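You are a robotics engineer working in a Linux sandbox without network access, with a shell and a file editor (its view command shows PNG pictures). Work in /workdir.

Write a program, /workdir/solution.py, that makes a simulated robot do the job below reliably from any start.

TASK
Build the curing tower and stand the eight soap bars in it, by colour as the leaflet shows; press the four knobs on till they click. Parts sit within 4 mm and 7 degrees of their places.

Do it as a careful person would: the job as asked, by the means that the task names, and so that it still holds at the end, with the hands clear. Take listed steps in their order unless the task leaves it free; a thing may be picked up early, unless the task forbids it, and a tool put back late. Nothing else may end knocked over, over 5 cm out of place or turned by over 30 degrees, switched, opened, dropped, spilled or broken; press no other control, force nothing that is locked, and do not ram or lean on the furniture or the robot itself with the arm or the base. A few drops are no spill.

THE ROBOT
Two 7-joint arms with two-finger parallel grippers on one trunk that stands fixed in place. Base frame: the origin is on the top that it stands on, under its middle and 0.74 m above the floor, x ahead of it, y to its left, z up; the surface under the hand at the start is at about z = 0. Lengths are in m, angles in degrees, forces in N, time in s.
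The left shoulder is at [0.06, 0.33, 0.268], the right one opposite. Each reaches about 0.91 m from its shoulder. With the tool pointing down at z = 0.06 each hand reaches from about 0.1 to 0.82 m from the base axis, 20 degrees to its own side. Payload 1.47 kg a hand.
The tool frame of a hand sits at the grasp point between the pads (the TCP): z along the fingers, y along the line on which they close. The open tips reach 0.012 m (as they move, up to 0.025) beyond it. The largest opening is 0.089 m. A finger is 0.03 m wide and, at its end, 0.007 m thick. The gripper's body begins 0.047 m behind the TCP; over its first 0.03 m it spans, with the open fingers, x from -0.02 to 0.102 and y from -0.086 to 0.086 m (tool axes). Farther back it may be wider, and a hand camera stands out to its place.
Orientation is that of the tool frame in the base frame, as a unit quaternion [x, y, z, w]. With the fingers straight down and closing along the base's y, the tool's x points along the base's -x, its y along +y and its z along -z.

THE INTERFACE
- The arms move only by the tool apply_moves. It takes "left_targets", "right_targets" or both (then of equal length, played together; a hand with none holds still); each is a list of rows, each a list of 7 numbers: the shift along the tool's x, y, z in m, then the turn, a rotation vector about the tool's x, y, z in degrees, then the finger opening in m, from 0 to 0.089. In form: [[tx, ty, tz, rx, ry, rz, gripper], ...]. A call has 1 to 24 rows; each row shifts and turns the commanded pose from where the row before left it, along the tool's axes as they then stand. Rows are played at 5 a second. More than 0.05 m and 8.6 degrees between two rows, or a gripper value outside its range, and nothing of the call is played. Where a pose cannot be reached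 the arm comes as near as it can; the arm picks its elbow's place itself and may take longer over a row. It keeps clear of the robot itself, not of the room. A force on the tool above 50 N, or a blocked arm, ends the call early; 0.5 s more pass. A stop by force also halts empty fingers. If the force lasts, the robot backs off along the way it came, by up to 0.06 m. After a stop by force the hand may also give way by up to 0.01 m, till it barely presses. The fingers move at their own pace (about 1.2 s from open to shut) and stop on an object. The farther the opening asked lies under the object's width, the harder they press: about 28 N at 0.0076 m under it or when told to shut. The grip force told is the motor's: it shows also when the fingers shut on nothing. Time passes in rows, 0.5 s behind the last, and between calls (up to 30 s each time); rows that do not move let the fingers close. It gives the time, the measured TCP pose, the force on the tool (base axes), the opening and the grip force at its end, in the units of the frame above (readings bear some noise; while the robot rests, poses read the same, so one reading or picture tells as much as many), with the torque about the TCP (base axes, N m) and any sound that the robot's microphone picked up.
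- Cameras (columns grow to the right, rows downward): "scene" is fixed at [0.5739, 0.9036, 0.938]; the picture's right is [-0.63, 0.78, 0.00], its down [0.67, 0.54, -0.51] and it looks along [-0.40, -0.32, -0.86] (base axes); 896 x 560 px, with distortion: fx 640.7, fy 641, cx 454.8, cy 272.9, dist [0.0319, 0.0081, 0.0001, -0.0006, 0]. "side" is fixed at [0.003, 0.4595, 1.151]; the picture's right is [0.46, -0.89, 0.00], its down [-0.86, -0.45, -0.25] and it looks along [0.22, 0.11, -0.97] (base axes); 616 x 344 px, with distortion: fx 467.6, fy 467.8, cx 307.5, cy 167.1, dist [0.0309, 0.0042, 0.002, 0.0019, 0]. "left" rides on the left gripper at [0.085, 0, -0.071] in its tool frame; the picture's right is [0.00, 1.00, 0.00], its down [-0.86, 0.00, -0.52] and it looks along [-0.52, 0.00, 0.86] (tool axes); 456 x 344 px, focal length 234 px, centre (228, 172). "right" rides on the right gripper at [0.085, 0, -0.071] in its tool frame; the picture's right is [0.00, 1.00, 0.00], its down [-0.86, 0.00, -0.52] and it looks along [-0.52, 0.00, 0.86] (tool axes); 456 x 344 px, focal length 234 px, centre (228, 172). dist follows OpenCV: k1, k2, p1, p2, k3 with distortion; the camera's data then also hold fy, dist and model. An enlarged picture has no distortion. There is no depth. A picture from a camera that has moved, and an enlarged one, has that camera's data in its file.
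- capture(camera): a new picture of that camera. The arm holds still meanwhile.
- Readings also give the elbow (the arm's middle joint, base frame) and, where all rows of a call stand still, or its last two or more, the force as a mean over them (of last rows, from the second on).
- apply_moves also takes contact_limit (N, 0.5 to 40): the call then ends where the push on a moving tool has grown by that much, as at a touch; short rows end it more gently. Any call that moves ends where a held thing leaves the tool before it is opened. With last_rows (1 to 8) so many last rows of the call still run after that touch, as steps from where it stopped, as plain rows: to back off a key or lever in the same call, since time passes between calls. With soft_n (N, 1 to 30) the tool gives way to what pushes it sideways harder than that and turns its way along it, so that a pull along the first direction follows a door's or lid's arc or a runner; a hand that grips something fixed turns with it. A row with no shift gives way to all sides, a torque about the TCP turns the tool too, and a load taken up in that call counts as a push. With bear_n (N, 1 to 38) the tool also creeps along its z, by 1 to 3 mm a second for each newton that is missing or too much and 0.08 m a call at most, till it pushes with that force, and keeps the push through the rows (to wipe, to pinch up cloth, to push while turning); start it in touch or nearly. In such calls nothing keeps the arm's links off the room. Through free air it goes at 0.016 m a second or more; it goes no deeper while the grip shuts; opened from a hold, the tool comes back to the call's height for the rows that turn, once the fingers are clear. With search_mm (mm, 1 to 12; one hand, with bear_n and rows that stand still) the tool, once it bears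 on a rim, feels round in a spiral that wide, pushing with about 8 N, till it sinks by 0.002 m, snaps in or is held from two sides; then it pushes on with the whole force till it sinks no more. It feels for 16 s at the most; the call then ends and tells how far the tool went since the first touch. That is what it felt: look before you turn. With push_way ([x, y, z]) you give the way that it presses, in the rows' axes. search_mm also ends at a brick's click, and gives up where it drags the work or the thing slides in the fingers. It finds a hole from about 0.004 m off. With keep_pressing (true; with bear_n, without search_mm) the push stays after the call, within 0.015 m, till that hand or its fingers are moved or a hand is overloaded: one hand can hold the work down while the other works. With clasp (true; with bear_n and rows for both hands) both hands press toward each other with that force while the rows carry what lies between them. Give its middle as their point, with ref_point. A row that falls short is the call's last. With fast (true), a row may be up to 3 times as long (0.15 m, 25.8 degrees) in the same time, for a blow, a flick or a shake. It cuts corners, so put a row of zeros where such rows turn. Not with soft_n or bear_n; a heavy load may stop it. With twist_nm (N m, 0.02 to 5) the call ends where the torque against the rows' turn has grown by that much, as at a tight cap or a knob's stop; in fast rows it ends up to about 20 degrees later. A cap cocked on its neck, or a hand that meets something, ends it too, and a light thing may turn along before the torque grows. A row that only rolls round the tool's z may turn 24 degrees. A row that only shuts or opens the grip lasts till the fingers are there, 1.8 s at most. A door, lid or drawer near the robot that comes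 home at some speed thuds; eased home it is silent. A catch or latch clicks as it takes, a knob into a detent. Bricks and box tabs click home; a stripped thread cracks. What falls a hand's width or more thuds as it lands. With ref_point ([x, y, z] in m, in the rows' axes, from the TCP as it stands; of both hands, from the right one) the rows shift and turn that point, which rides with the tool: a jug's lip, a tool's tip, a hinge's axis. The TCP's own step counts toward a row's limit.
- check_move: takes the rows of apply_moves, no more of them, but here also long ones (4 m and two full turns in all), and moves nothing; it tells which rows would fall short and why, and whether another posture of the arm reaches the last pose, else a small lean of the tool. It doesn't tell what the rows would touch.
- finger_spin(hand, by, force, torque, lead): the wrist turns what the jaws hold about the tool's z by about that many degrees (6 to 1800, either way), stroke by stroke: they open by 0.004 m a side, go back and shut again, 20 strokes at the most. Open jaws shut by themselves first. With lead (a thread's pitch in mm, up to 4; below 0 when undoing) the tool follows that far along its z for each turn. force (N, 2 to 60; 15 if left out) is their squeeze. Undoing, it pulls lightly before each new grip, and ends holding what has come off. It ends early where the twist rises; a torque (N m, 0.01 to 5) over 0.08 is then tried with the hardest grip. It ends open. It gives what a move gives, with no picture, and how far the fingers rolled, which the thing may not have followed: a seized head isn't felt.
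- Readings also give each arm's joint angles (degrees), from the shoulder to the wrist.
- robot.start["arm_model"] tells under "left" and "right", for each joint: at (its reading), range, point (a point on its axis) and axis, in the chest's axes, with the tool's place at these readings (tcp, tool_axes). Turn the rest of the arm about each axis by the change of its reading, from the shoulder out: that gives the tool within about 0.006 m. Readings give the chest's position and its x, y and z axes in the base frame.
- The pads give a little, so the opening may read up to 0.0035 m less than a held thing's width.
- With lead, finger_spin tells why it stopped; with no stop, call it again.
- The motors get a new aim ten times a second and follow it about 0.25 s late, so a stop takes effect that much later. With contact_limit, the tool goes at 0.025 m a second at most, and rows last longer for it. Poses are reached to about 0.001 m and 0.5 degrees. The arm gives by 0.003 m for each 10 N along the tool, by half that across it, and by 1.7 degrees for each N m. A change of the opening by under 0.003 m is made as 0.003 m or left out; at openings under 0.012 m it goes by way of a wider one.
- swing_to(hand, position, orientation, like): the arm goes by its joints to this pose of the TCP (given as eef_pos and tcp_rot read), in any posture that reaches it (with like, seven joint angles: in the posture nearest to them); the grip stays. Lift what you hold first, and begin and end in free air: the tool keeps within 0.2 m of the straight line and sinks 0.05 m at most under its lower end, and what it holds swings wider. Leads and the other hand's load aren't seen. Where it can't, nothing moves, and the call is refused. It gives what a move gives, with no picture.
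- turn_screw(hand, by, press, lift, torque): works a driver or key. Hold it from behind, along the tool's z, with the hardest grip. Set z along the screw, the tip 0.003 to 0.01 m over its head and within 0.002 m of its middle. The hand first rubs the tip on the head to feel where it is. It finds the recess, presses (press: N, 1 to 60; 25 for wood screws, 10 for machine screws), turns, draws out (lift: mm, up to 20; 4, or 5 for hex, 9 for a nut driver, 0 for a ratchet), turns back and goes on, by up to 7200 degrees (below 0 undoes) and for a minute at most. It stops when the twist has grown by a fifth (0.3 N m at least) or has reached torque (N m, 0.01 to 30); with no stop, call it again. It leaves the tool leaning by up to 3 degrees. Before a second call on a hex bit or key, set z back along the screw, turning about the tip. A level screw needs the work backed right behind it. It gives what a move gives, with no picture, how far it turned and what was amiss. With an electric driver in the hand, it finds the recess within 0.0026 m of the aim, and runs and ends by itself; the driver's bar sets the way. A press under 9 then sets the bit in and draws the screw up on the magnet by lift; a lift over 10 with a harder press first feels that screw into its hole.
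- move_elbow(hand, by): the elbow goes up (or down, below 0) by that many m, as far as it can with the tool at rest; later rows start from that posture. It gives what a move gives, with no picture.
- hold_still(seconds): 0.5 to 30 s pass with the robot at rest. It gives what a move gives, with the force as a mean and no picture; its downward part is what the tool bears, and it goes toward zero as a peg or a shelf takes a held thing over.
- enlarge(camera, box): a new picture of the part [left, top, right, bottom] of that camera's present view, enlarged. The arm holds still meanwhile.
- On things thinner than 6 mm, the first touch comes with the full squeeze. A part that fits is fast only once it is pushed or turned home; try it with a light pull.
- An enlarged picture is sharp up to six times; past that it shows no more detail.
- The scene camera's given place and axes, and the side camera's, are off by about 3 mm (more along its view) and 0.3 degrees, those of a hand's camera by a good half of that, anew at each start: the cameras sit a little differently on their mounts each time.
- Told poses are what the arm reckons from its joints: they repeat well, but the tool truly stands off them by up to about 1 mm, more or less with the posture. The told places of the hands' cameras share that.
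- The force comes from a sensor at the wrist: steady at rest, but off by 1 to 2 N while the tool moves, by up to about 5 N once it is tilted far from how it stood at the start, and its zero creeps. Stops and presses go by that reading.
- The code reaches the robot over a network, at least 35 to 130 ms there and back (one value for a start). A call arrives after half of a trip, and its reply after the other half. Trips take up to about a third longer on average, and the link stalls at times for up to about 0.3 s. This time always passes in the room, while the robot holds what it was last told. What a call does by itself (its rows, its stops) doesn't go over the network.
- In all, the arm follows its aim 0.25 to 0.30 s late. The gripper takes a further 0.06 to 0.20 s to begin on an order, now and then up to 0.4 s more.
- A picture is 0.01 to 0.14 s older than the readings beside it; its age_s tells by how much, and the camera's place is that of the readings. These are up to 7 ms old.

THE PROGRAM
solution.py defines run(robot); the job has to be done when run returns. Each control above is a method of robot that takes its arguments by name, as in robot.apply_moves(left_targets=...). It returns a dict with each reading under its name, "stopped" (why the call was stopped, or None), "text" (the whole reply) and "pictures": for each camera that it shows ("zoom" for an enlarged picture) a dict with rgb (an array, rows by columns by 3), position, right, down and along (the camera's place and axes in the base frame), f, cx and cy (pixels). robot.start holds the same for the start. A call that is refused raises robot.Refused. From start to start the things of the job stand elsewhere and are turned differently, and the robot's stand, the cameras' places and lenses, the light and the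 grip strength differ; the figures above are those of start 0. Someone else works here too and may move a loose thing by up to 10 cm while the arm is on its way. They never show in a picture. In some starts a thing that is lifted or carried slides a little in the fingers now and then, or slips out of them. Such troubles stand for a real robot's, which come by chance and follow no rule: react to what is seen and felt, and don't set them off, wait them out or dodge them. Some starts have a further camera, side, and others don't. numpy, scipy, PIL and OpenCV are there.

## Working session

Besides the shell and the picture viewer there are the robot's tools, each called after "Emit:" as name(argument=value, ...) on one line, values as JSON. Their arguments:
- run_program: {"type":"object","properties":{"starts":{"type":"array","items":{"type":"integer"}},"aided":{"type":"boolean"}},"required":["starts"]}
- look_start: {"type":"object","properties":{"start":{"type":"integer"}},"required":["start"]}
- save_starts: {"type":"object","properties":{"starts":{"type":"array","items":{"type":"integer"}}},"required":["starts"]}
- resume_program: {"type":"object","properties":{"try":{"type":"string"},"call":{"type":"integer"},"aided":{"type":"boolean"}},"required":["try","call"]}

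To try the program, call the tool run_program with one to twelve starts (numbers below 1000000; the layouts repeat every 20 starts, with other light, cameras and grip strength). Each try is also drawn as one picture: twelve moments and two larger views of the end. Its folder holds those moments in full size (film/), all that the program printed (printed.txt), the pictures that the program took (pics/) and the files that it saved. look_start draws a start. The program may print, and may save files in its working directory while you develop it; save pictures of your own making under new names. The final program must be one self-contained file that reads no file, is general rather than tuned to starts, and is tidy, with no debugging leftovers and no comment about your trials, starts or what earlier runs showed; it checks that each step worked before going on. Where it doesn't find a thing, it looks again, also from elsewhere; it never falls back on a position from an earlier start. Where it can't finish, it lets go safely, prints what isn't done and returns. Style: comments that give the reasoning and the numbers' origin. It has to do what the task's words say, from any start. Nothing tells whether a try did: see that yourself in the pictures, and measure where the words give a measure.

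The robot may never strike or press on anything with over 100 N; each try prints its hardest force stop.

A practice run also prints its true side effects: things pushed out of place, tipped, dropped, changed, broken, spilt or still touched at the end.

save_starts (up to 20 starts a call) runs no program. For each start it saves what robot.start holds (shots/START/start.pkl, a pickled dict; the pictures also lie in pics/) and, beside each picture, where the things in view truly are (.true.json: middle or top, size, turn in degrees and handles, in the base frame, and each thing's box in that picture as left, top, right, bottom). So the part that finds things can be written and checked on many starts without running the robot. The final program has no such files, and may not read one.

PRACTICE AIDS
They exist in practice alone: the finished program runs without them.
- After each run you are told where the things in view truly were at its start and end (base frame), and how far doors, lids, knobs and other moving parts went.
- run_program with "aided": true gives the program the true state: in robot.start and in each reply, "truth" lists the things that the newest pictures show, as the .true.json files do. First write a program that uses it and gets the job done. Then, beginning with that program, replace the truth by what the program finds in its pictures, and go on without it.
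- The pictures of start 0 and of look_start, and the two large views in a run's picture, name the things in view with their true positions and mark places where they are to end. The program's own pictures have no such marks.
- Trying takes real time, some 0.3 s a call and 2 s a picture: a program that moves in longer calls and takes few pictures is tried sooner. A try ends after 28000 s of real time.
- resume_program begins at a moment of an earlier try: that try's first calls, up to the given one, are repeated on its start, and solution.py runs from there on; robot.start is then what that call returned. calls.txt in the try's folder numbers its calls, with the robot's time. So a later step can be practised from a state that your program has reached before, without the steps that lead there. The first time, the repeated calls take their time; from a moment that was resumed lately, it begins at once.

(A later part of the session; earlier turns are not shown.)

```bash
cd /workdir && cat src/i_job.py
```

```text
# ---------------------------------------------------------------- the job
@dataclass(eq=False)
class Seat:
    """A part's place in the base's frame, and how deep the part goes in."""
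    name: str
    shape: Shape
    colour: str
    place: np.ndarray
    depth: float
    part: Thing = None
    done: bool = False


def seats_in_order():
    """The leaflet's steps. The heights are those at which each part comes to rest."""
    def bars(colours, height):
        return [Seat(f"{colour} bar", SOAP, colour, shift(u * MM, 0, height), 0.007)
                for colour, u in zip(colours, (-66, -24, 24, 66))]

    def corners(name, shape, colour, height, depth):
        return [Seat(name, shape, colour, shift(u * MM, v * MM, height), depth)
                for u, v in POST_PLACES]

    return [*bars(("purple", "green", "green", "purple"), 0.017),
            *corners("post", POST, "brown", 0.012, 0.022),
            Seat("shelf", SHELF, "wood", shift(z=0.104), 0.028),
            *corners("knob", KNOB, "white", 0.120, 0.012),
            *bars(("yellow", "pink", "pink", "yellow"), 0.113)]


# The first views: for each, the point in the middle and the way that runs down the picture.
SURVEY = {"right": [(0.12, 0.12, -150), (0.14, -0.08, -160)],
          "left": [(0.28, 0.42, -160), (0.28, 0.18, 155), (0.2, 0.64, -120), (0.03, 0.56, -75)]}
SEARCH = lattice((0.0, 0.19, 0.38), np.arange(-0.15, 0.85, 0.16), [0.0])
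# Shares of its outline that pictures must show: for a part to count as still there, to be
# taken up as a find, and to be taken up where look-alikes (cake, plates) may be in view.
SHOWN, FAINT, CLEAR = 0.35, 0.44, 0.6
TRIES = 8
# The shut fingertips on a knob's top: flat, or else tilted, with their lower corner on it.
PRESSES = [Grip(shift(z=0.023) @ turn(Y, 180 + tilt) @ shift(0.013 * np.sign(tilt), 0, -fingertip(0)), 0)
           for tilt in (0, 10, -10, 20, -20, 30, -30)]


def look_lift(part, grip):
    """How far the hand rises from a grip until the tips are well over the part."""
    tips = carry(part.pose @ grip.tool, hand_skin(round(grip.width / MM))[1])[:, 2].min()
    return max(carry(part.pose, part.shape.corners)[:, 2].max() + 0.025, 0.07) - tips


class Job:
    def __init__(self, robot):
        self.table = Table()
        self.arms = left, right = [Arm(robot, side, self.table) for side in ("left", "right")]
        left.other, right.other = right, left
        self.seats, self.first_views, self.working = seats_in_order(), [], left

    # ------------------------------------------------------------ knowing where things are
    def known(self, shape, colour):
        return [part for part in self.table.parts if (part.shape, part.colour) == (shape, colour)]

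    def loose(self, parts):
        fixed = [seat.part for seat in self.seats] + [arm.load for arm in self.arms]
        return [part for part in parts if part.shape is not BASE and part not in fixed]

    def missing(self):
        """How many parts of each kind are unaccounted for. The shelf is looked for before the
        base, as it is told from the base by its handle."""
        kinds = Counter([(SHELF, "wood"), (BASE, "wood")]
                        + [(seat.shape, seat.colour) for seat in self.seats if seat.shape is not SHELF])
        return kinds - Counter((part.shape, part.colour) for part in self.table.parts)

    def take_stock(self, views, fallen, least_score):
        for (shape, colour), count in self.missing().items():
            rests = shape.rests if fallen else shape.rests[:1]
            if shape is POST:
                rests = [IN_RACK] + (rests if fallen else [])
            self.table.find(shape, colour, views, rests, count, least_score)
        self.table.find_rack()
        self.table.find_clutter(self.first_views)

    def survey(self):
        for arm in self.arms:
            arm.rise(max(0.36 - arm.tool[2, 3], 0))
        views = []
        for arm in reversed(self.arms):
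            for x, y, bearing in SURVEY[arm.side]:
                views.append(arm.look_from(camera_poses((x, y, 0), 0.43, bearing + span(10, 10)))
                             or arm.look_from(camera_poses((x, y, 0), 0.43, span(170, 20))))
            if arm.side == "right":
                arm.park()
        self.first_views = [view for view in views if view]
        self.table.find_leaflet(self.first_views)
        self.table.find_edge(self.first_views)
        self.take_stock(self.first_views, False, FAINT)
        self.hunt(lambda: not self.missing(), len(SEARCH))

    def hunt(self, is_done, most_looks):
        """Looks about, from where something was last lost outwards, until it has what it needs.
        Each look is from another side, and a find has to fit the last two or three."""
        near, views = np.clip(self.table.lost_at, SEARCH.min(0), SEARCH.max(0)), []
        bearing = self.working.random.uniform(0, 360)
        targets = [near] * 3 + sorted(SEARCH, key=lambda point: norm(point - near))
        for count, target in enumerate(targets[:most_looks]):
            if is_done():
                break
            bearing += 120
            for spread, arm in itertools.product((40, 170), self.arms):
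                arm.other.park()
                if arm.opening < OPEN:
                    arm.open(OPEN)
                view = arm.look_from(camera_poses(target, 0.33, bearing + span(spread, 20), (12, 28)))
                if view:
                    views = views[-2:] + [view]
                    self.review(view, target, 0.2)
                    self.table.find_clutter([view], unseen=True)
                    break
            if len(views) > 1:
                self.take_stock(views, True, FAINT if count == 2 else CLEAR)
        return is_done()

    def review(self, view, middle, radius):
        """Brings the loose parts near a point up to date, and forgets those that are gone.
        Gives those."""
        gone = []
        for part in self.loose(self.table.parts):
            matcher = Matcher(part, [view], self.table.others(part))
            distance = norm((part.centre - middle)[:2])
            if distance > radius or matcher.share_in_view(part.pose) < 0.5:
                continue
            pose, score = matcher.locate([part.pose], UPRIGHT, RESTING, 0.008, 8)
            if score < 0.75 and distance < MM:
                pose, score = matcher.follow(pose, UPRIGHT, np.divide(RESTING, 3), ((0.025, 30),))
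            print(f"  review {part.colour} {distance:.2f} share {matcher.share_in_view(part.pose):.2f} score {score:.2f} moved {((pose - part.pose)[:2, 3] / MM).round(1)}") #DEBUG
            if score < SHOWN:
                print(f"  LOST {part.colour} {part.centre.round(3)} {score:.2f}") #DEBUG
                self.table.lose(part)
                gone.append(part)
            elif distance < MM or score > matcher.scores(part.pose)[0] + 0.3:
                part.pose = pose
        return gone

    def sight_load(self, arm, view):
        """Measures how the part sits in the hand. It may have slid down between the pads, and
        turned about them if it was knocked; the less of that explains the picture, the better.
        Its colour is weak in the hand's shade, so edges of any kind count as well."""
        part, closing = arm.load, arm.tool[:3, 1]
        part.pose = arm.tool @ inv(arm.grip.tool)
        down, pads = unit(closing * closing[2] - Z), carry(arm.tool, 0.012 * Z)
        axes = np.array([down, np.cross(closing, down), closing])
        by_edges, by_colour = [Matcher(Thing(part.shape, colour, part.pose), [view], self.table.others(part))
                               for colour in ("any", part.colour)]
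        found = []
        for swing in (0, 8, -8, 16, -16, 24, -24):
            if found and not arm.knocks and max(score for score, _ in found) > 0.8:
                break
            # Less than 2 mm up or down is not to be told from this camera's place.
            for slide in np.arange(-0.004 * bool(arm.knocks), 0.017, 0.004).round(3):
                guess = shift(*slide * down) @ about(pads, turn(closing, swing)) @ part.pose
                spread = 1.5 if slide or swing else 0.1, 0.7, 0.2, 0.1, 0.1, 1 + abs(swing) / 4
                pose = by_edges.fit(guess, axes, spread, 0.002)
                doubt = 0.03 * bool(slide) + 10 * abs(slide) + 0.03 * abs(swing) ** 0.7
                found.append((by_edges.scores(pose)[0] + by_colour.scores(pose)[0] - doubt, pose))
        score, pose = max(found, key=lambda entry: entry[0])
        print(f"  load score {score:.2f} shift {(axes @ (carry(pose, part.shape.centre) - part.centre) / MM).round(1)} turn {(axes @ turn_of(pose @ inv(part.pose)))[2].round(1)}") #DEBUG
        part.pose, arm.grip = pose, Grip(inv(pose) @ arm.tool, arm.grip.width)

    def sight_tower(self, view):
        """Measures the place of the base, with all that is seated on it."""
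        base, = self.known(BASE, "wood")
        seated = [seat.part for seat in self.seats if seat.part]
        pose, score = Matcher(base, [view], self.table.others(base), seated).follow(
            base.pose, UPRIGHT, (2, 2, 0.5, 0.05, 0.05, 0.7), ((0.008, 3), (0.12, 40)))
        print(f"  tower score {score:.2f} shift {((pose - base.pose)[:3, 3] / MM).round(1)} turn {turn_of(pose @ inv(base.pose))[2]:.2f}") #DEBUG
        if score < SHOWN:
            raise Mishap("the tower is not to be seen")
        motion = pose @ inv(base.pose)
        for part in [base] + seated:
            part.pose = motion @ part.pose

    def goals(self, seat):
        return self.known(BASE, "wood")[0].pose @ seat.place @ seat.shape.spins

    # ------------------------------------------------------------ handling
    def check_room(self, arm, tool, opening):
        if not Room(arm, care=0.3).hand_fits(tool[None], opening)[0]:
            raise Mishap("seen from close by, there is no room for the hand")

    def take(self, transfer):
        arm, part, grip = transfer.arm, transfer.part, transfer.grip
        print(f"  take {arm.side} at {part.centre.round(3)} width {grip.width} tool {(grip.tool[:3, 3] / MM).round()} tilt {angle((transfer.take.pose @ grip.tool)[:3, 2], -Z):.0f}") #DEBUG
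        arm.other.park()
        arm.open(grip.width + 2 * TAKE_GAP)
        arm.travel(transfer.take.joints)
        part.pose = transfer.take.pose
        above = shift(z=look_lift(part, grip))
        arm.lower(above @ part.pose @ grip.tool)
        gone = self.review(arm.look(), part.centre, 0.15)
        if part in gone:
            self.table.mistaken.append(part.centre)
        if gone:
            raise Mishap("a part is not where it was seen")
        tool = part.pose @ grip.tool
        self.check_room(arm, tool, arm.opening)
        arm.move(above @ tool)
        if arm.feel(tool) > 0.003:
            raise arm.failure("the fingers met something on the way down")
        arm.open(0)
        if abs(arm.width - grip.width) > 0.004:
            self.table.lose(part)
            raise Mishap(f"the fingers shut to {arm.width / MM:.0f} mm")
        self.working, arm.load, arm.grip, arm.knocks = arm, part, grip, 0
        arm.move(above @ tool)

    def carry_over(self, arm, choices):
        """Carries the held part to over the first of these sets of poses that it can be put
        in. Gives the pose chosen, or None."""
        room, spare = Room(arm, care=0.8), shift(z=0.002)
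        for poses in choices:
            spot = room.spot(room.open_poses(spare @ poses, arm.grip, RELEASE_GAP), arm.grip, RELEASE_GAP)
            if spot:
                arm.travel(spot.joints)
                return inv(spare) @ spot.pose
        return None

    def let_go(self, arm):
        part, arm.load = arm.load, None
        arm.open(arm.grip.width + 2 * RELEASE_GAP)
        arm.rise(look_lift(part, arm.grip))

    def insert(self, arm, seat):
        """Puts the held part into its seat. Tells whether the grip allowed that."""
        pose = self.carry_over(arm, [self.goals(seat)])
        if pose is None:
            return False
        base, part = self.known(BASE, "wood")[0], arm.load
        place = inv(base.pose) @ pose
        # One look from on high, and one from just over the seat, in which the camera's errors
        # are alike for the part and the tower.
        for _ in range(2):
            view = arm.look()
            self.sight_load(arm, view)
            self.sight_tower(view)
            tool = base.pose @ place @ arm.grip.tool
            self.check_room(arm, shift(z=0.002) @ tool, arm.grip.width + 2 * RELEASE_GAP)
            arm.move(shift(z=arm.tool[2, 3] - tool[2, 3]) @ tool)
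            arm.lower(shift(z=seat.depth + 0.014) @ tool)
        # A knob's catch holds it 3 mm high. Any part stands higher still on its seat's rim.
        home = tool[2, 3] + 0.003 * (seat.shape is KNOB)
        arm.feel(shift(z=-0.008) @ tool)
        print(f"  touch at {((arm.tool - tool)[:3, 3] / MM).round(1)}") #DEBUG
        if arm.tool[2, 3] > home + 0.0015:
            # If the seat is felt all round, some height is allowed for a slide that was not seen.
            is_in = "sank" in arm.press(6, 2, search_mm=5)
            print(f"  SEARCH {is_in} to {((arm.tool - tool)[:3, 3] / MM).round(1)}") #DEBUG
            if arm.tool[2, 3] > home + 0.003 + 0.25 * seat.depth * is_in:
                arm.knocks += 1
                arm.rise(seat.depth + 0.015)
                raise Mishap("the part did not go in")
        seat.part, part.pose = part, base.pose @ place
        self.let_go(arm)
        return True

    def click_home(self, seat):
        """Presses with the shut fingertips, as a knob slides in the grip at about the 13 N
        that its catch takes."""
        if any("snap" in arm.sounds for arm in self.arms):
            return
        over = shift(z=0.008) @ seat.part.pose @ KNOB.spins
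        for grip, arm in itertools.product(PRESSES, self.arms):
            room = Room(arm)
            spot = room.spot(room.open_poses(over, grip, 0), grip, 0)
            if spot:
                break
        else:
            raise Mishap("the fingertips cannot get at the knob")
        arm.other.park()
        arm.open(0)
        arm.travel(spot.joints)
        tool = spot.pose @ grip.tool
        arm.lower(tool)
        arm.feel(shift(z=-0.012) @ tool)
        print(f"  knob top at {((arm.tool - tool)[:3, 3] / MM + (0, 0, 8)).round(1)} tilt {angle(tool[:3, 2], -Z):.0f}") #DEBUG
        for force in (20, 28, 36):
            if "snap" not in arm.sounds:
                arm.press(force, 8)
                print(f"  pressed {force} {((arm.tool - tool)[:3, 3] / MM + (0, 0, 8)).round(1)}") #DEBUG
        arm.move(shift(z=0.03) @ tool)
        if "snap" not in arm.sounds:
            raise Mishap("the knob did not click")

    def seat_views(self, part):
        """Views of a seated part, one after another. A bar's lean shows only from its broad
        side, best over the bars before it."""
        arm = self.working
        if part.shape is not SOAP:
            yield arm.look()
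        ahead = np.degrees(np.arctan2(*self.known(BASE, "wood")[0].pose[1::-1, 0]))
        for bearing in (0, 180, 90):
            view = arm.look_from(camera_poses(part.centre, 0.16 + part.shape.radius,
                                              ahead + bearing + span(30, 15), (25, 40), above=12))
            if view:
                yield view

    def check_seated(self, seat):
        """Looks whether the part sits within 3 mm and 5 degrees. If a first view leaves doubt,
        more are taken; if they agree that it does not, the part counts as loose again."""
        part, views = seat.part, []
        for view in self.seat_views(part):
            self.sight_tower(view)
            views.append(view)
            matcher = Matcher(part, views, self.table.others(part))
            pose, score = matcher.follow(part.pose, part.pose[:3, [1, 2, 0]].T,
                                         (2, 1.5, 1, 1, 1, 3), ((0.01, 20),))
            off = inv(part.pose) @ pose
            askew = norm(carry(off, part.shape.centre) - part.shape.centre) > 0.003 or norm(turn_of(off)) > 5
            print(f"  seated score {matcher.scores(part.pose)[0]:.2f} {score:.2f} off {((carry(off, part.shape.centre) - part.shape.centre) / MM).round(1)} {turn_of(off).round(1)}") #DEBUG
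            if score > CLEAR and not askew:
                return
        if score < SHOWN:
            seat.part = None
            self.table.lose(part)
            raise Mishap("the part is not in its seat")
        if askew and score > matcher.scores(part.pose)[0] + 0.1:
            seat.part, part.pose = None, pose
            raise Mishap("the part sits askew")

    def spread_out(self, rest, shape):
        """For each free place, a set of poses in which a part could be set down in this way.
        One that lies is laid across the arm's reach, so that the hand can lean to either end."""
        for place in self.table.free_places():
            yaws = range(0, 360, 30)
            if abs(rest[2, 2]) < 0.5:
                yaws = np.degrees(np.arctan2(*(place - SHOULDERS["left"])[1::-1])
                                  - np.arctan2(*rest[1::-1, 2])) + (60, 90, 120, -60, -90, -120)
            yield np.array([shift(*place) @ turn(Z, yaw) @ shape.grounded(rest) @ turn(Z, spin)
                            for yaw in yaws for spin in (0, 180)])

    def resting_poses(self, part, least_upright=-2.0):
        """Sets of poses in which the part could be set down on bare table, upright first."""
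        rests = part.shape.rests
        if part.shape is KNOB:
            # It is too low for the fingers to turn it a full quarter, but from 25 degrees it
            # rocks onto its foot by itself.
            rests = [rests[0], turn(Y, 25), *rests[1:]]
        for rest in rests:
            if rest[2, 2] > least_upright:
                yield from self.spread_out(rest, part.shape)

    def set_down(self, arm, choices):
        part = arm.load
        # As a last resort the part goes down as it hangs, until it or the hand meets the table.
        gap = (carry(part.pose, part.shape.corners)[:, 2].min() + 0.003
               - carry(arm.tool, hand_skin(round(arm.width / MM))[1])[:, 2].min())
        as_it_hangs = (shift(z=max(gap, 0)) @ poses[::2] for poses in self.spread_out(part.pose, part.shape))
        pose = self.carry_over(arm, itertools.chain(choices, as_it_hangs))
        if pose is None:
            raise Mishap("there is no way to set the part down")
        self.sight_load(arm, arm.look())
        arm.lower(shift(z=0.02) @ pose @ arm.grip.tool)
        arm.feel(shift(z=-0.005) @ pose @ arm.grip.tool)
        self.let_go(arm)
        part.pose = part.shape.settled(pose)
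        if arm.knocks:
            self.table.lose(part)
            raise Mishap("the part was set down, to be looked at and taken anew")
        if self.review(arm.look(), part.centre, 0.12):
            raise Mishap("the part did not stay where it was set down")

    def move_aside(self, part):
        """Sets a part on bare table, as upright as one grip can bring it."""
        for poses in self.resting_poses(part, part.pose[2, 2] - 0.5):
            transfer = plan_transfer(self.arms, [part], poses)
            if transfer:
                self.take(transfer)
                self.set_down(transfer.arm, [poses])
                return True
        return False

    # ------------------------------------------------------------ the steps
    def free_knobs(self):
        """Moves aside those knobs that the hand could not get at once the tower stands."""
        base, = self.known(BASE, "wood")
        seat = next(seat for seat in self.seats if seat.shape is KNOB)
        for knob in self.loose(self.known(KNOB, "white")):
            if crowd_of([base]).distance(knob.centre, 0.2) < 0.15 and knob in self.table.parts:
                self.table.fixtures.append(Thing(TOWER, "wood", base.pose))
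                in_reach = plan_transfer(self.arms, [knob], shift(z=0.1) @ self.goals(seat))
                self.table.fixtures.pop()
                if not in_reach:
                    self.move_aside(knob)

    def in_the_way(self, seat):
        """The loose parts that lie in or on the seat."""
        room = Crowd([(solid, shift(z=lift) @ self.goals(seat)[0])
                      for solid in seat.shape.solids for lift in (0, 0.02)])
        return [part for part in self.loose(self.table.parts)
                if room.distance(carry(part.pose, part.shape.skin)).min() < 0.002]

    def fill(self, seat):
        """One try at a seat, from whatever state the last one left."""
        def at_hand():
            return self.known(BASE, "wood") and self.loose(self.known(seat.shape, seat.colour))

        arm = next((arm for arm in self.arms if arm.load), None)
        if arm is None:
            if not self.hunt(at_hand, len(SEARCH) + 3):
                self.table.mistaken = []
                raise Mishap("the part is not to be found")
            parts = self.in_the_way(seat) or at_hand()
            transfer = plan_transfer(self.arms, [part for part in parts if part in at_hand()], self.goals(seat))
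            if not transfer:
                if not any(self.move_aside(part) for part in parts):
                    raise Mishap("the hand cannot get at the part")
                return
            self.take(transfer)
            arm = transfer.arm
        suits = (arm.load.shape, arm.load.colour) == (seat.shape, seat.colour)
        if not (suits and arm.knocks < 2 and not self.in_the_way(seat) and self.insert(arm, seat)):
            self.set_down(arm, self.resting_poses(arm.load))

    def work_on(self, seat):
        if not seat.part:
            self.fill(seat)
        if seat.part:
            (self.click_home if seat.shape is KNOB else self.check_seated)(seat)
            seat.done = True

    def recover(self):
        """Frees an empty hand, and looks for what has gone astray."""
        for arm in self.arms:
            if not arm.load and arm.opening < arm.width + MM < 0.08:
                arm.open(arm.width + 2 * RELEASE_GAP)
            if not arm.load and arm.tool[2, 3] < 0.2:
                arm.rise(0.06)
        if self.first_views and not any(arm.load for arm in self.arms):
            self.hunt(lambda: not self.missing(), 6)

    def attempt(self, name, step):
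        try:
            step()
        except Mishap as mishap:
            print(f"{name}: {mishap}")
            with suppress(Mishap):
                self.recover()

    def build(self):
        for _ in range(3):
            if not self.first_views:
                self.attempt("survey", self.survey)
        for before, seat in zip([None] + self.seats, self.seats):
            if seat.shape in (POST, SHELF) and seat.shape is not before.shape:
                self.attempt("knob", self.free_knobs)
            print(f"== {seat.name} {seat.place[:2, 3]}") #DEBUG
            for arm in self.arms:
                arm.sounds, arm.shunned = "", []
            for _ in range(TRIES):
                if not seat.done:
                    self.attempt(seat.name, lambda: self.work_on(seat))
            if not seat.done:
                return

    def finish(self):
        for arm in self.arms:
            if arm.load:
                with suppress(Mishap):
                    self.set_down(arm, self.resting_poses(arm.load))
            with suppress(Mishap):
                arm.park()
        not_done = [seat.name for seat in self.seats if not seat.done]
        print("Not done: " + ", ".join(not_done) if not_done else "The tower is complete.")


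def run(robot):
    job = Job(robot)
    job.build()
    job.finish()
```

```bash
cd /workdir && cat dev/dbg.py dev/pp.sh dev/ed.py; for s in 43 44 45 47; do echo "=== $s"; grep -v "^  review\|^  tower\|^  load\|^  seated" runs/021_start$s/log.txt | cut -c1-220 | tail -32; done
```

```text
import pickle as _pk, time as _tm
_look=Arm.look; _n=[0]
def _lk(self):
    v=_look(self); _n[0]+=1
    nm={BASE:'BASE',SHELF:'SHELF',POST:'POST',KNOB:'KNOB',SOAP:'SOAP',RACK:'RACK',LEAFLET:'LEAFLET',COLUMN:'COLUMN',MAST:'MAST'}
    _pk.dump(dict(pic=self.pic,tool=self.tool,mount=self.mount,grey=self.grey,width=self.width,valid=v.valid>0,joints=self.joints,other=self.other.joints,no_go=[s.corners for s in self.table.no_go],top=self.table.top,to_clutter=self.table.to_clutter.astype(np.float16),grip=self.grip and (self.grip.tool,self.grip.width),side=self.side,truth=self.truth,
        parts=[(nm[t.shape],t.colour,t.pose,t is self.load) for t in self.table.others()]),open(f'v{_n[0]:03d}.pkl','wb'))
    x=''
    if self.load and self.truth:
        c=carry(self.tool@inv(self.grip.tool),self.load.shape.centre)+.011*Z*(self.load.shape is SHELF); o=min(self.truth,key=lambda o:norm(o['centre']-c)); y=self.tool[:3,1]; d=unit(y*y[2]-Z)
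        if norm(o['centre']-c)<.03: x=f" TRUE {(np.array([d,np.cross(y,d),y])@(o['centre']-c)/MM).round(1)} tilt {o['tilt']}"
    print(f'  [v{_n[0]} t={self.time:.0f} cpu={_tm.process_time():.0f}]'+x); return v
Arm.look=_lk
_run=run
class _R:
    def __init__(s,r): s.r=r; s.start=r.start; s.Refused=r.Refused; s.log=open('log.txt','w')
    def __getattr__(s,k):
        def f(**kw):
            d=getattr(s.r,k)(**kw)
            s.log.write(f"{k} { {a:(b if 'targets' not in a else (len(b),np.round(np.sum(b,0)[:6],4).tolist(),b[-1][6])) for a,b in kw.items()} }\n    {d['text'][:600]!r} {d.get('stopped')} {d['text'][d['text'].find('first touch'):][:50]!r}\n"); s.log.flush()
            if 'time_s' in d: Arm.time=d['time_s']
            if k=='capture': Arm.pic=d['pictures'][kw['camera']]; Arm.truth=d.get('truth')
            if d.get('heard'): print('    heard',d['heard'],k)
            if d.get('stopped') and 'contact_limit' not in kw and 'search_mm' not in kw: print('    stopped',k,d['stopped'])
            return d
        return f
_print=print; _dbg=[]
def print(*a):
    if not _dbg: _dbg.append(open('dbg.txt','w'))
    s=' '.join(map(str,a)); _dbg[0].write(s+'\n'); _dbg[0].flush()
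    if not s.startswith((' ','found','==')): _print(s[:110])
def run(robot):
    _run(_R(robot)); print(f'time {Arm.time:.0f} looks {_n[0]} cpu {_tm.process_time():.0f}')
#!/bin/bash
# brief view of a run's prints
f=$(ls -d runs/$1*)/dbg.txt; [ -f $f ] || f=$(ls -d runs/$1*)/printed.txt
grep -v 'review\|^$' $f | sed 's/  */ /g; s/\[ /[/g; s/ \]/]/g; s/ cpu=[0-9]*//; s/score //; s/shift //; s/; the commanded.*//; s/\[v\([0-9]*\) t=[0-9]*\]/v\1/; s/turn /t/; s/ tilt 0//; s/-0\. /0 /g; s/-0\.\]/0]/g; s/width 0.0/w/' | awk '{ if ($0 ~ /^ /) printf "%s |", $0; else printf "\n%s", $0 }' | cut -c1-${2:-700}
def sub(f,a,b,c=1):
    f=f if '/' in f else __import__('glob').glob(f'src/{f}_*')[0]
    s=open(f).read(); assert s.count(a)>=1,(f,a); open(f,'w').write(s.replace(a,b) if c==0 else s.replace(a,b,c))
def between(f,a,b,new):
    f=f if '/' in f else __import__('glob').glob(f'src/{f}_*')[0]
    s=open(f).read(); i=s.index(a); j=s.index(b,i+1) if b else len(s); open(f,'w').write(s[:i]+new+s[j:])
=== 43
apply_moves {'left_targets': (2, [-0.0031, -0.0, 0.0233, 0.0, 0.0001, 0.0001], 0.0343), 'contact_limit': 8}
    'time_s: 800.6\nleft_eef_pos: [0.3013, -0.1873, 0.0968]\nleft_tcp_rot: [-0.056, 0.996, -0.004, -0.065]\nleft_wrist_force: [-0.2, -0.3, -0.1]\nleft_wrist_torque: [0.06, -0.03, -0.01]\nleft_grip_width: 0.0345\nleft_gri
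hold_still {'seconds': 0.5}
    'time_s: 801.7\nleft_eef_pos: [0.3013, -0.1872, 0.097]\nleft_tcp_rot: [-0.056, 0.996, -0.004, -0.065]\nleft_wrist_force: [-0.2, -0.4, -0.1]\nleft_mean force: [-0.12, -0.48, -0.03]\nleft_wrist_torque: [0.07, -0.02, -0
capture {'camera': 'left'}
    'taken' None 'n'
apply_moves {'left_targets': (2, [0.0, 0.0, 0.0, 0.0, 0.0, -0.0], 0.0405)}
    'time_s: 803.1\nleft_eef_pos: [0.3013, -0.1872, 0.0969]\nleft_tcp_rot: [-0.056, 0.996, -0.004, -0.065]\nleft_wrist_force: [0.0, -0.6, 0.0]\nleft_mean force: [-0.07, -0.47, -0.05]\nleft_wrist_torque: [0.1, 0.0, -0.01]
apply_moves {'left_targets': (3, [0.0078, 0.0, -0.0595, 0.0, 0.0, -0.0], 0.0405)}
    'time_s: 804.3\nleft_eef_pos: [0.3012, -0.1872, 0.1563]\nleft_tcp_rot: [-0.056, 0.996, -0.004, -0.065]\nleft_wrist_force: [0.2, -0.6, -0.3]\nleft_wrist_torque: [0.1, 0.03, -0.02]\nleft_grip_width: 0.0404\nleft_grip_f
apply_moves {'left_targets': (2, [0.0, 0.0, 0.0, 0.0, 0.0, -0.0], 0.0464)}
    'time_s: 835.5\nleft_eef_pos: [0.3013, -0.1875, 0.1566]\nleft_tcp_rot: [-0.056, 0.996, -0.004, -0.065]\nleft_wrist_force: [0.1, -0.5, -0.1]\nleft_mean force: [0.04, -0.43, -0.11]\nleft_wrist_torque: [0.09, 0.02, -0.0
apply_moves {'left_targets': (4, [0.0078, 0.0, -0.0595, 0.0, 0.0, -0.0], 0.0464)}
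    'time_s: 837.0\nleft_eef_pos: [0.3017, -0.1868, 0.2169]\nleft_tcp_rot: [-0.056, 0.996, -0.004, -0.065]\nleft_wrist_force: [0.0, -0.3, -0.1]\nleft_wrist_torque: [0.06, 0.0, -0.01]\nleft_grip_width: 0.0464\nleft_grip_f
apply_moves {'left_targets': (2, [0.0, 0.0, 0.0, 0.0, 0.0, -0.0], 0.052399999999999995)}
    'time_s: 868.1\nleft_eef_pos: [0.3016, -0.187, 0.2168]\nleft_tcp_rot: [-0.056, 0.996, -0.004, -0.065]\nleft_wrist_force: [0.1, -0.5, -0.1]\nleft_mean force: [0.02, -0.25, -0.03]\nleft_wrist_torque: [0.08, 0.01, -0.01
apply_moves {'left_targets': (2, [0.0, 0.0, 0.0, 0.0, 0.0, -0.0], 0.0584)}
    'time_s: 899.4\nleft_eef_pos: [0.3017, -0.187, 0.2168]\nleft_tcp_rot: [-0.056, 0.996, -0.004, -0.065]\nleft_wrist_force: [0.3, -0.2, -0.1]\nleft_mean force: [0.01, -0.14, 0.14]\nleft_wrist_torque: [0.04, 0.04, -0.01]
apply_moves {'left_targets': (2, [0.0, 0.0, 0.0, 0.0, 0.0, -0.0], 0.0644)}
    'time_s: 930.5\nleft_eef_pos: [0.3014, -0.1878, 0.2164]\nleft_tcp_rot: [-0.056, 0.996, -0.004, -0.065]\nleft_wrist_force: [0.2, -0.2, -0.2]\nleft_mean force: [0.13, -0.28, 0.11]\nleft_wrist_torque: [0.03, 0.03, -0.01
apply_moves {'left_targets': (5, [0.0117, 0.0, -0.0891, 0.0, 0.0, -0.0], 0.0644)}
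    'time_s: 932.3\nleft_eef_pos: [0.3012, -0.1873, 0.3061]\nleft_tcp_rot: [-0.055, 0.996, -0.004, -0.065]\nleft_wrist_force: [0.0, -0.4, 0.1]\nleft_wrist_torque: [0.08, 0.0, -0.01]\nleft_grip_width: 0.0644\nleft_grip_fo
swing_to {'hand': 'left', 'position': [0.5023376883810579, 0.02093766415249003, 0.32208223676555847], 'like': [26.680000000000003, 14.280000000000001, 7.359999999999999, 83.4, 2.96, 84.47999999999999, -88.16], 'orientati
    'time_s: 934.5\nleft_eef_pos: [0.5018, 0.0202, 0.3227]\nleft_tcp_rot: [-0.486, 0.873, -0.004, -0.045]\nleft_wrist_force: [-0.1, -0.3, 0.1]\nleft_wrist_torque: [0.06, -0.01, 0.0]\nleft_grip_width: 0.0644\nleft_grip_fo
swing_to {'hand': 'left', 'position': [0.5647919033918488, 0.28856530517711776, 0.3345356866413198], 'like': [-1.7399999999999949, 6.960000000000001, 5.52, 90.8, 2.22, 83.86, -66.12], 'orientation': [0.8208087770984703, 
    'time_s: 936.6\nleft_eef_pos: [0.5655, 0.287, 0.3344]\nleft_tcp_rot: [0.821, -0.571, 0.003, 0.027]\nleft_wrist_force: [-0.3, 0.0, 0.5]\nleft_wrist_torque: [0.02, -0.04, 0.0]\nleft_grip_width: 0.0644\nleft_grip_force:
swing_to {'hand': 'left', 'position': [0.485101854968666, 0.5349100250924206, 0.34306112879708284], 'like': [-30.15999999999999, -0.35999999999999943, 3.6799999999999997, 98.2, 1.4800000000000004, 83.24, -44.08], 'orient
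    'time_s: 938.0\nleft_eef_pos: [0.4853, 0.5349, 0.3428]\nleft_tcp_rot: [0.989, -0.148, 0.0, 0.019]\nleft_wrist_force: [0.2, 0.0, 0.0]\nleft_wrist_torque: [0.03, 0.03, 0.0]\nleft_grip_width: 0.0644\nleft_grip_force: 0.
swing_to {'hand': 'left', 'position': [0.30209207687349426, 0.6931819628165105, 0.34722602021408705], 'like': [-58.57999999999999, -7.68, 1.8399999999999999, 105.6, 0.7400000000000002, 82.62, -22.040000000000006], 'orien
    'time_s: 940.4\nleft_eef_pos: [0.3033, 0.6926, 0.3469]\nleft_tcp_rot: [0.954, 0.298, 0.0, 0.007]\nleft_wrist_force: [-0.1, -0.2, 0.2]\nleft_wrist_torque: [0.05, -0.03, 0.0]\nleft_grip_width: 0.0644\nleft_grip_force: 
swing_to {'hand': 'left', 'position': [0.08097781372773244, 0.730280531148563, 0.3466832552192285], 'like': [-87.0, -15.0, 0.0, 113.0, 0.0, 82.0, 0.0], 'orientation': [0.7253743710122877, 0.6883545756937539, -5.434857975
    'time_s: 942.6\nleft_eef_pos: [0.0818, 0.7309, 0.3466]\nleft_tcp_rot: [0.727, 0.687, 0.0, 0.0]\nleft_wrist_force: [0.0, -0.4, 0.3]\nleft_wrist_torque: [0.08, 0.01, 0.0]\nleft_grip_width: 0.0644\nleft_grip_force: 0.0\
=== 44
apply_moves {'left_targets': (9, [-0.0, 0.0, -0.0, -0.0, 0.0, 0.0], 0.0), 'bear_n': 20, 'push_way': [-0.0038399846400614408, 0.0011199955200179204, 0.9999920000320001]}
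    'time_s: 619.1\nleft_eef_pos: [0.2098, 0.2855, 0.1677]\nleft_tcp_rot: [0.96, -0.28, 0.009, 0.001]\nleft_wrist_force: [-2.2, -0.3, 21.5]\nleft_mean force: [-1.52, -0.13, 17.21]\nleft_wrist_torque: [0.0, 0.07, 0.0]\nle
apply_moves {'left_targets': (2, [-0.002, 0.001, -0.0364, -0.124, -1.0656, 0.143], 0.0)}
    'time_s: 620.1\nleft_eef_pos: [0.205, 0.2862, 0.1921]\nleft_tcp_rot: [0.959, -0.283, -0.009, -0.003]\nleft_wrist_force: [0.3, -0.2, -0.3]\nleft_wrist_torque: [0.02, 0.05, 0.0]\nleft_grip_width: 0.0\nleft_grip_force: 
apply_moves {'left_targets': (1, [0.0017, -0.0009, -0.012, 0.016, 1.0426, -0.2203], 0.0)}
    'time_s: 621.0\nleft_eef_pos: [0.2066, 0.2856, 0.2041]\nleft_tcp_rot: [0.96, -0.279, -0.002, -0.001]\nleft_wrist_force: [0.3, 0.0, -0.7]\nleft_wrist_torque: [0.01, 0.04, 0.0]\nleft_grip_width: 0.0\nleft_grip_force: 2
apply_moves {'left_targets': (2, [0.0, 0.0, 0.0, -0.0, 0.0, -0.0], 0.0343)}
    'time_s: 639.9\nleft_eef_pos: [0.2067, 0.2855, 0.204]\nleft_tcp_rot: [0.96, -0.279, -0.002, -0.001]\nleft_wrist_force: [0.4, -0.1, -0.9]\nleft_mean force: [0.35, -0.17, -0.87]\nleft_wrist_torque: [0.02, 0.06, 0.0]\nl
swing_to {'hand': 'left', 'position': [0.21037916661587874, 0.03367922765465778, 0.32729595963759084], 'like': [59.58022171096422, -64.13024215645409, -15.561004012769292, 167.6869268428086, 46.799968254927116, 39.818732
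    'time_s: 641.9\nleft_eef_pos: [0.2102, 0.0341, 0.3272]\nleft_tcp_rot: [0.703, -0.501, 0.248, 0.44]\nleft_wrist_force: [0.2, -0.8, 0.4]\nleft_wrist_torque: [0.14, 0.08, 0.01]\nleft_grip_width: 0.0338\nleft_grip_force:
swing_to {'hand': 'left', 'position': [0.22962525930731553, 0.002438916539566627, 0.25215536935762556], 'like': [96.16044342192843, -53.36048431290817, -26.822008025538587, 166.97385368561714, 97.79993650985423, -7.06253
    'time_s: 643.6\nleft_eef_pos: [0.2297, 0.0028, 0.2517]\nleft_tcp_rot: [0.756, -0.406, 0.298, 0.418]\nleft_wrist_force: [0.1, -1.0, 0.6]\nleft_wrist_torque: [0.21, 0.08, 0.04]\nleft_grip_width: 0.0338\nleft_grip_force
swing_to {'hand': 'left', 'position': [0.10373071325847202, 0.206867352404591, 0.11672796823707138], 'like': [132.74066513289264, -42.59072646936225, -38.08301203830788, 166.26078052842573, 148.79990476478136, -53.943801
    'time_s: 645.6\nleft_eef_pos: [0.1038, 0.2071, 0.1162]\nleft_tcp_rot: [0.793, -0.61, 0.003, 0.001]\nleft_wrist_force: [0.0, 0.3, -0.3]\nleft_wrist_torque: [-0.04, 0.0, 0.0]\nleft_grip_width: 0.0338\nleft_grip_force: 
apply_moves {'left_targets': (2, [-0.0002, 0.0003, 0.0218, -0.0677, -0.066, 0.0401], 0.0343), 'contact_limit': 8}
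    'time_s: 647.1\nleft_eef_pos: [0.1035, 0.2077, 0.095]\nleft_tcp_rot: [0.793, -0.609, 0.001, 0.001]\nleft_wrist_force: [0.0, 0.1, -0.4]\nleft_wrist_torque: [-0.02, 0.0, -0.01]\nleft_grip_width: 0.0338\nleft_grip_force
hold_still {'seconds': 0.5}
    'time_s: 648.2\nleft_eef_pos: [0.1035, 0.2075, 0.0952]\nleft_tcp_rot: [0.793, -0.609, 0.001, 0.002]\nleft_wrist_force: [0.3, -0.1, -0.6]\nleft_mean force: [0.12, 0.02, -0.44]\nleft_wrist_torque: [0.02, 0.04, 0.0]\nle
capture {'camera': 'left'}
    'taken' None 'n'
apply_moves {'left_targets': (1, [-0.0008, 0.0008, -0.0001, -0.0024, 0.0013, -0.0001], 0.0343)}
    'time_s: 649.3\nleft_eef_pos: [0.1026, 0.2079, 0.0949]\nleft_tcp_rot: [0.793, -0.609, 0.002, 0.002]\nleft_wrist_force: [0.2, 0.0, -0.2]\nleft_wrist_torque: [0.0, 0.04, 0.01]\nleft_grip_width: 0.0338\nleft_grip_force:
apply_moves {'left_targets': (4, [0.0, -0.0, 0.0683, -0.0, -0.0, 0.0], 0.0343), 'contact_limit': 5}
    'time_s: 652.7\nleft_eef_pos: [0.1025, 0.2075, 0.0269]\nleft_tcp_rot: [0.793, -0.609, 0.001, 0.001]\nleft_wrist_force: [0.4, 0.0, -0.2]\nleft_wrist_torque: [0.0, 0.04, 0.0]\nleft_grip_width: 0.0338\nleft_grip_force: 
apply_moves {'left_targets': (2, [0.0, 0.0, 0.0, -0.0, -0.0, 0.0], 0.0)}
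    'time_s: 654.1\nleft_eef_pos: [0.1025, 0.2075, 0.0268]\nleft_tcp_rot: [0.793, -0.609, 0.001, 0.002]\nleft_wrist_force: [0.4, -0.1, 0.1]\nleft_mean force: [0.46, 0.02, 0.11]\nleft_wrist_torque: [0.03, 0.06, 0.0]\nleft
apply_moves {'left_targets': (4, [-0.0, 0.0, -0.0683, -0.0, -0.0, 0.0], 0.0)}
    'time_s: 655.6\nleft_eef_pos: [0.1027, 0.2083, 0.0947]\nleft_tcp_rot: [0.793, -0.609, 0.0, -0.001]\nleft_wrist_force: [-0.1, -0.3, -0.9]\nleft_wrist_torque: [0.05, -0.01, 0.0]\nleft_grip_width: 0.0227\nleft_grip_forc
apply_moves {'left_targets': (3, [-0.0, 0.0, -0.0598, -0.0, -0.0, 0.0], 0.0)}
    'time_s: 657.7\nleft_eef_pos: [0.1028, 0.2078, 0.1541]\nleft_tcp_rot: [0.793, -0.609, 0.0, -0.001]\nleft_wrist_force: [0.4, -0.3, -0.5]\nleft_wrist_torque: [0.04, 0.06, -0.01]\nleft_grip_width: 0.0227\nleft_grip_forc
swing_to {'hand': 'left', 'position': [0.27958029501992293, 0.0782666147616635, 0.2299515467359578], 'like': [110.11111779104857, -58.153161662437675, -33.480663704956555, 163.90097872023802, 104.42899007104606, -42.1848
    'time_s: 659.5\nleft_eef_pos: [0.2801, 0.0784, 0.2296]\nleft_tcp_rot: [0.884, -0.237, 0.285, 0.286]\nleft_wrist_force: [-0.4, -0.2, 0.0]\nleft_wrist_torque: [0.04, -0.01, 0.04]\nleft_grip_width: 0.0227\nleft_grip_for
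=== 45
apply_moves {'left_targets': (9, [0.0, 0.0, 0.0, 0.0, 0.0, 0.0], 0.0), 'bear_n': 20, 'push_way': [0.0, -0.0, 1.0]}
    'time_s: 578.3\nleft_eef_pos: [0.2502, 0.3063, 0.1678]\nleft_tcp_rot: [-0.381, 0.925, -0.003, 0.006]\nleft_wrist_force: [-1.9, 0.3, 21.4]\nleft_mean force: [-1.39, 0.17, 17.39]\nleft_wrist_torque: [0.01, 0.05, 0.0]\n
apply_moves {'left_targets': (2, [0.0017, 0.0027, -0.037, -0.5489, 0.4957, 0.139], 0.0)}
    'time_s: 579.3\nleft_eef_pos: [0.2439, 0.3075, 0.1931]\nleft_tcp_rot: [-0.378, 0.926, 0.004, -0.003]\nleft_wrist_force: [0.1, 0.0, -0.3]\nleft_wrist_torque: [0.03, 0.01, -0.01]\nleft_grip_width: 0.0\nleft_grip_force:
apply_moves {'left_targets': (1, [-0.0017, -0.0022, -0.0117, 0.5845, -0.1536, -0.2224], 0.0)}
    'time_s: 580.1\nleft_eef_pos: [0.2466, 0.3071, 0.2047]\nleft_tcp_rot: [-0.379, 0.925, 0.0, -0.002]\nleft_wrist_force: [0.1, 0.2, -0.2]\nleft_wrist_torque: [-0.02, 0.01, -0.01]\nleft_grip_width: 0.0\nleft_grip_force: 
apply_moves {'left_targets': (2, [0.0, 0.0, 0.0, -0.0, 0.0, -0.0], 0.0343)}
    'time_s: 588.0\nleft_eef_pos: [0.2467, 0.3071, 0.2047]\nleft_tcp_rot: [-0.379, 0.925, 0.0, -0.002]\nleft_wrist_force: [0.1, 0.1, -0.3]\nleft_mean force: [0.06, 0.18, -0.27]\nleft_wrist_torque: [0.0, 0.02, -0.01]\nlef
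swing_to {'hand': 'left', 'position': [0.3290156991523145, 0.057296860952865736, 0.3007413131006217], 'like': [34.08988524537038, -47.77708407804968, 5.433332620173059, 161.35532826527245, 54.12243181717043, 30.502073853
    'time_s: 590.2\nleft_eef_pos: [0.3288, 0.0568, 0.3008]\nleft_tcp_rot: [-0.596, 0.685, -0.4, -0.128]\nleft_wrist_force: [0.5, -1.3, -0.1]\nleft_wrist_torque: [0.16, 0.04, 0.02]\nleft_grip_width: 0.0339\nleft_grip_forc
swing_to {'hand': 'left', 'position': [0.3119558869458573, 0.03612265913280878, 0.260818857189015], 'like': [61.77977049074076, -32.25416815609937, 10.466665240346117, 157.51065653054494, 107.74486363434086, -17.29585229
    'time_s: 592.1\nleft_eef_pos: [0.3124, 0.0359, 0.2613]\nleft_tcp_rot: [0.876, -0.181, 0.372, 0.247]\nleft_wrist_force: [0.6, -1.2, 0.0]\nleft_wrist_torque: [0.17, 0.06, 0.06]\nleft_grip_width: 0.0339\nleft_grip_force
swing_to {'hand': 'left', 'position': [0.12070423151650249, 0.20900203272161633, 0.18064646974107862], 'like': [89.46965573611115, -16.731252234149057, 15.499997860519176, 153.6659847958174, 161.3672954515113, -65.093778
    'time_s: 594.0\nleft_eef_pos: [0.1204, 0.2087, 0.1806]\nleft_tcp_rot: [0.934, 0.248, 0.249, -0.066]\nleft_wrist_force: [0.7, 0.6, -0.1]\nleft_wrist_torque: [-0.03, 0.09, -0.03]\nleft_grip_width: 0.0339\nleft_grip_for
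apply_moves {'left_targets': (5, [-0.0407, -0.0, 0.0707, 0.008, 0.0117, 0.001], 0.0343), 'contact_limit': 8}
    'time_s: 597.9\nleft_eef_pos: [0.1212, 0.2094, 0.099]\nleft_tcp_rot: [0.934, 0.249, 0.248, -0.069]\nleft_wrist_force: [0.3, 1.0, 0.2]\nleft_wrist_torque: [-0.1, 0.07, -0.06]\nleft_grip_width: 0.0339\nleft_grip_force:
hold_still {'seconds': 0.5}
    'time_s: 599.0\nleft_eef_pos: [0.1209, 0.2094, 0.0993]\nleft_tcp_rot: [0.934, 0.249, 0.248, -0.068]\nleft_wrist_force: [0.4, 0.8, 0.1]\nleft_mean force: [0.38, 0.88, 0.09]\nleft_wrist_torque: [-0.07, 0.08, -0.04]\nle
capture {'camera': 'left'}
    'taken' None 'n'
apply_moves {'left_targets': (1, [-0.0001, -0.0008, -0.0002, 0.0043, 0.0115, 0.0023], 0.0343)}
    'time_s: 600.1\nleft_eef_pos: [0.1209, 0.2094, 0.0992]\nleft_tcp_rot: [0.934, 0.249, 0.248, -0.068]\nleft_wrist_force: [0.4, 0.9, 0.1]\nleft_wrist_torque: [-0.08, 0.08, -0.05]\nleft_grip_width: 0.0339\nleft_grip_forc
apply_moves {'left_targets': (4, [-0.0342, 0.0, 0.0593, 0.0, -0.0, -0.0], 0.0343), 'contact_limit': 5}
    'time_s: 603.5\nleft_eef_pos: [0.1202, 0.2097, 0.0311]\nleft_tcp_rot: [0.934, 0.249, 0.248, -0.068]\nleft_wrist_force: [0.2, 0.7, 0.0]\nleft_wrist_torque: [-0.06, 0.05, -0.04]\nleft_grip_width: 0.0339\nleft_grip_forc
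apply_moves {'left_targets': (2, [0.0, -0.0, 0.0, 0.0, -0.0, -0.0], 0.0)}
    'time_s: 605.1\nleft_eef_pos: [0.1201, 0.2098, 0.0312]\nleft_tcp_rot: [0.934, 0.249, 0.248, -0.068]\nleft_wrist_force: [0.3, 0.8, 0.3]\nleft_mean force: [0.24, 0.82, 0.21]\nleft_wrist_torque: [-0.04, 0.04, -0.04]\nle
apply_moves {'left_targets': (4, [0.0342, -0.0, -0.0593, 0.0, -0.0, -0.0], 0.0)}
    'time_s: 606.6\nleft_eef_pos: [0.1201, 0.2103, 0.0998]\nleft_tcp_rot: [0.934, 0.249, 0.248, -0.068]\nleft_wrist_force: [0.3, 1.0, -0.5]\nleft_wrist_torque: [-0.07, 0.02, -0.07]\nleft_grip_width: 0.0229\nleft_grip_for
apply_moves {'left_targets': (9, [0.0899, -0.0, -0.1556, 0.0, -0.0, -0.0], 0.0)}
    'time_s: 609.5\nleft_eef_pos: [0.1203, 0.2094, 0.2795]\nleft_tcp_rot: [0.934, 0.249, 0.248, -0.068]\nleft_wrist_force: [0.3, 0.8, -0.5]\nleft_wrist_torque: [-0.06, 0.03, -0.04]\nleft_grip_width: 0.0229\nleft_grip_for
swing_to {'hand': 'left', 'position': [0.37484343657450825, 0.06908248059487229, 0.33253352797652214], 'like': [60.07537358117352, -32.797081876726786, 3.295004533848486, 148.74594636284465, 109.02834102159315, -24.74659
    'time_s: 611.6\nleft_eef_pos: [0.3749, 0.0695, 0.3329]\nleft_tcp_rot: [0.851, -0.172, 0.457, 0.191]\nleft_wrist_force: [0.5, -0.9, -0.1]\nleft_wrist_torque: [0.13, 0.04, 0.07]\nleft_grip_width: 0.0229\nleft_grip_forc
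=== 47
apply_moves {'left_targets': (1, [-0.0, 0.0, -0.0066, -0.0, -0.0, 0.0], 0.089)}
    'time_s: 0.9\nleft_eef_pos: [0.0687, 0.7305, 0.3599]\nleft_tcp_rot: [0.001, 1.0, 0.0, 0.001]\nleft_wrist_force: [-0.2, -0.1, -0.1]\nleft_wrist_torque: [0.0, -0.02, 0.0]\nleft_grip_width: 0.0888\nleft_grip_force: 0.0\
apply_moves {'right_targets': (8, [-0.0003, 0.0, -0.1432, -0.0, -0.0, 0.0], 0.089)}
    'time_s: 3.1\nleft_eef_pos: [0.0688, 0.7307, 0.3603]\nleft_tcp_rot: [0.001, 1.0, 0.0, 0.001]\nleft_wrist_force: [-0.1, 0.0, 0.0]\nleft_wrist_torque: [0.0, -0.02, 0.0]\nleft_grip_width: 0.0888\nleft_grip_force: 0.0\nl
apply_moves {'left_targets': (1, [-0.0, 0.0, -0.0001, -0.0, -0.0, 0.0], 0.089)}
    'time_s: 5.4\nleft_eef_pos: [0.0687, 0.7307, 0.3602]\nleft_tcp_rot: [0.001, 1.0, 0.0, 0.001]\nleft_wrist_force: [-0.2, 0.2, 0.1]\nleft_wrist_torque: [-0.03, -0.03, 0.0]\nleft_grip_width: 0.0888\nleft_grip_force: 0.1\
apply_moves {'right_targets': (1, [-0.0, 0.0, -0.0004, 0.0, -0.0, -0.0], 0.089)}
    'time_s: 6.2\nleft_eef_pos: [0.0688, 0.7307, 0.3602]\nleft_tcp_rot: [0.001, 1.0, 0.0, 0.001]\nleft_wrist_force: [-0.3, 0.0, 0.0]\nleft_wrist_torque: [-0.01, -0.05, 0.0]\nleft_grip_width: 0.0888\nleft_grip_force: 0.2\
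apply_moves {'left_targets': (1, [-0.0, -0.0, 0.0, -0.0, -0.0, 0.0], 0.089)}
    'time_s: 8.5\nleft_eef_pos: [0.0688, 0.7307, 0.3602]\nleft_tcp_rot: [0.001, 1.0, 0.0, 0.001]\nleft_wrist_force: [-0.1, 0.0, -0.1]\nleft_mean force: [-0.13, 0.03, 0.0]\nleft_wrist_torque: [0.01, -0.02, 0.0]\nleft_grip
apply_moves {'right_targets': (1, [-0.0, 0.0, -0.0002, -0.0, -0.0, 0.0], 0.089)}
    'time_s: 9.2\nleft_eef_pos: [0.0687, 0.7307, 0.3602]\nleft_tcp_rot: [0.001, 1.0, 0.0, 0.001]\nleft_wrist_force: [-0.2, 0.0, 0.0]\nleft_wrist_torque: [0.0, -0.04, 0.0]\nleft_grip_width: 0.0888\nleft_grip_force: 0.0\nl
swing_to {'hand': 'left', 'position': [0.08097781372773244, 0.730280531148563, 0.3466832552192285], 'like': [-87.0, -15.0, 0.0, 113.0, 0.0, 82.0, 0.0], 'orientation': [0.7253743710122877, 0.6883545756937539, -5.434857975
    'time_s: 16.1\nleft_eef_pos: [0.0809, 0.73, 0.3467]\nleft_tcp_rot: [0.725, 0.688, -0.001, 0.001]\nleft_wrist_force: [0.0, 0.2, -0.3]\nleft_wrist_torque: [-0.04, 0.0, 0.0]\nleft_grip_width: 0.0888\nleft_grip_force: 0.
```

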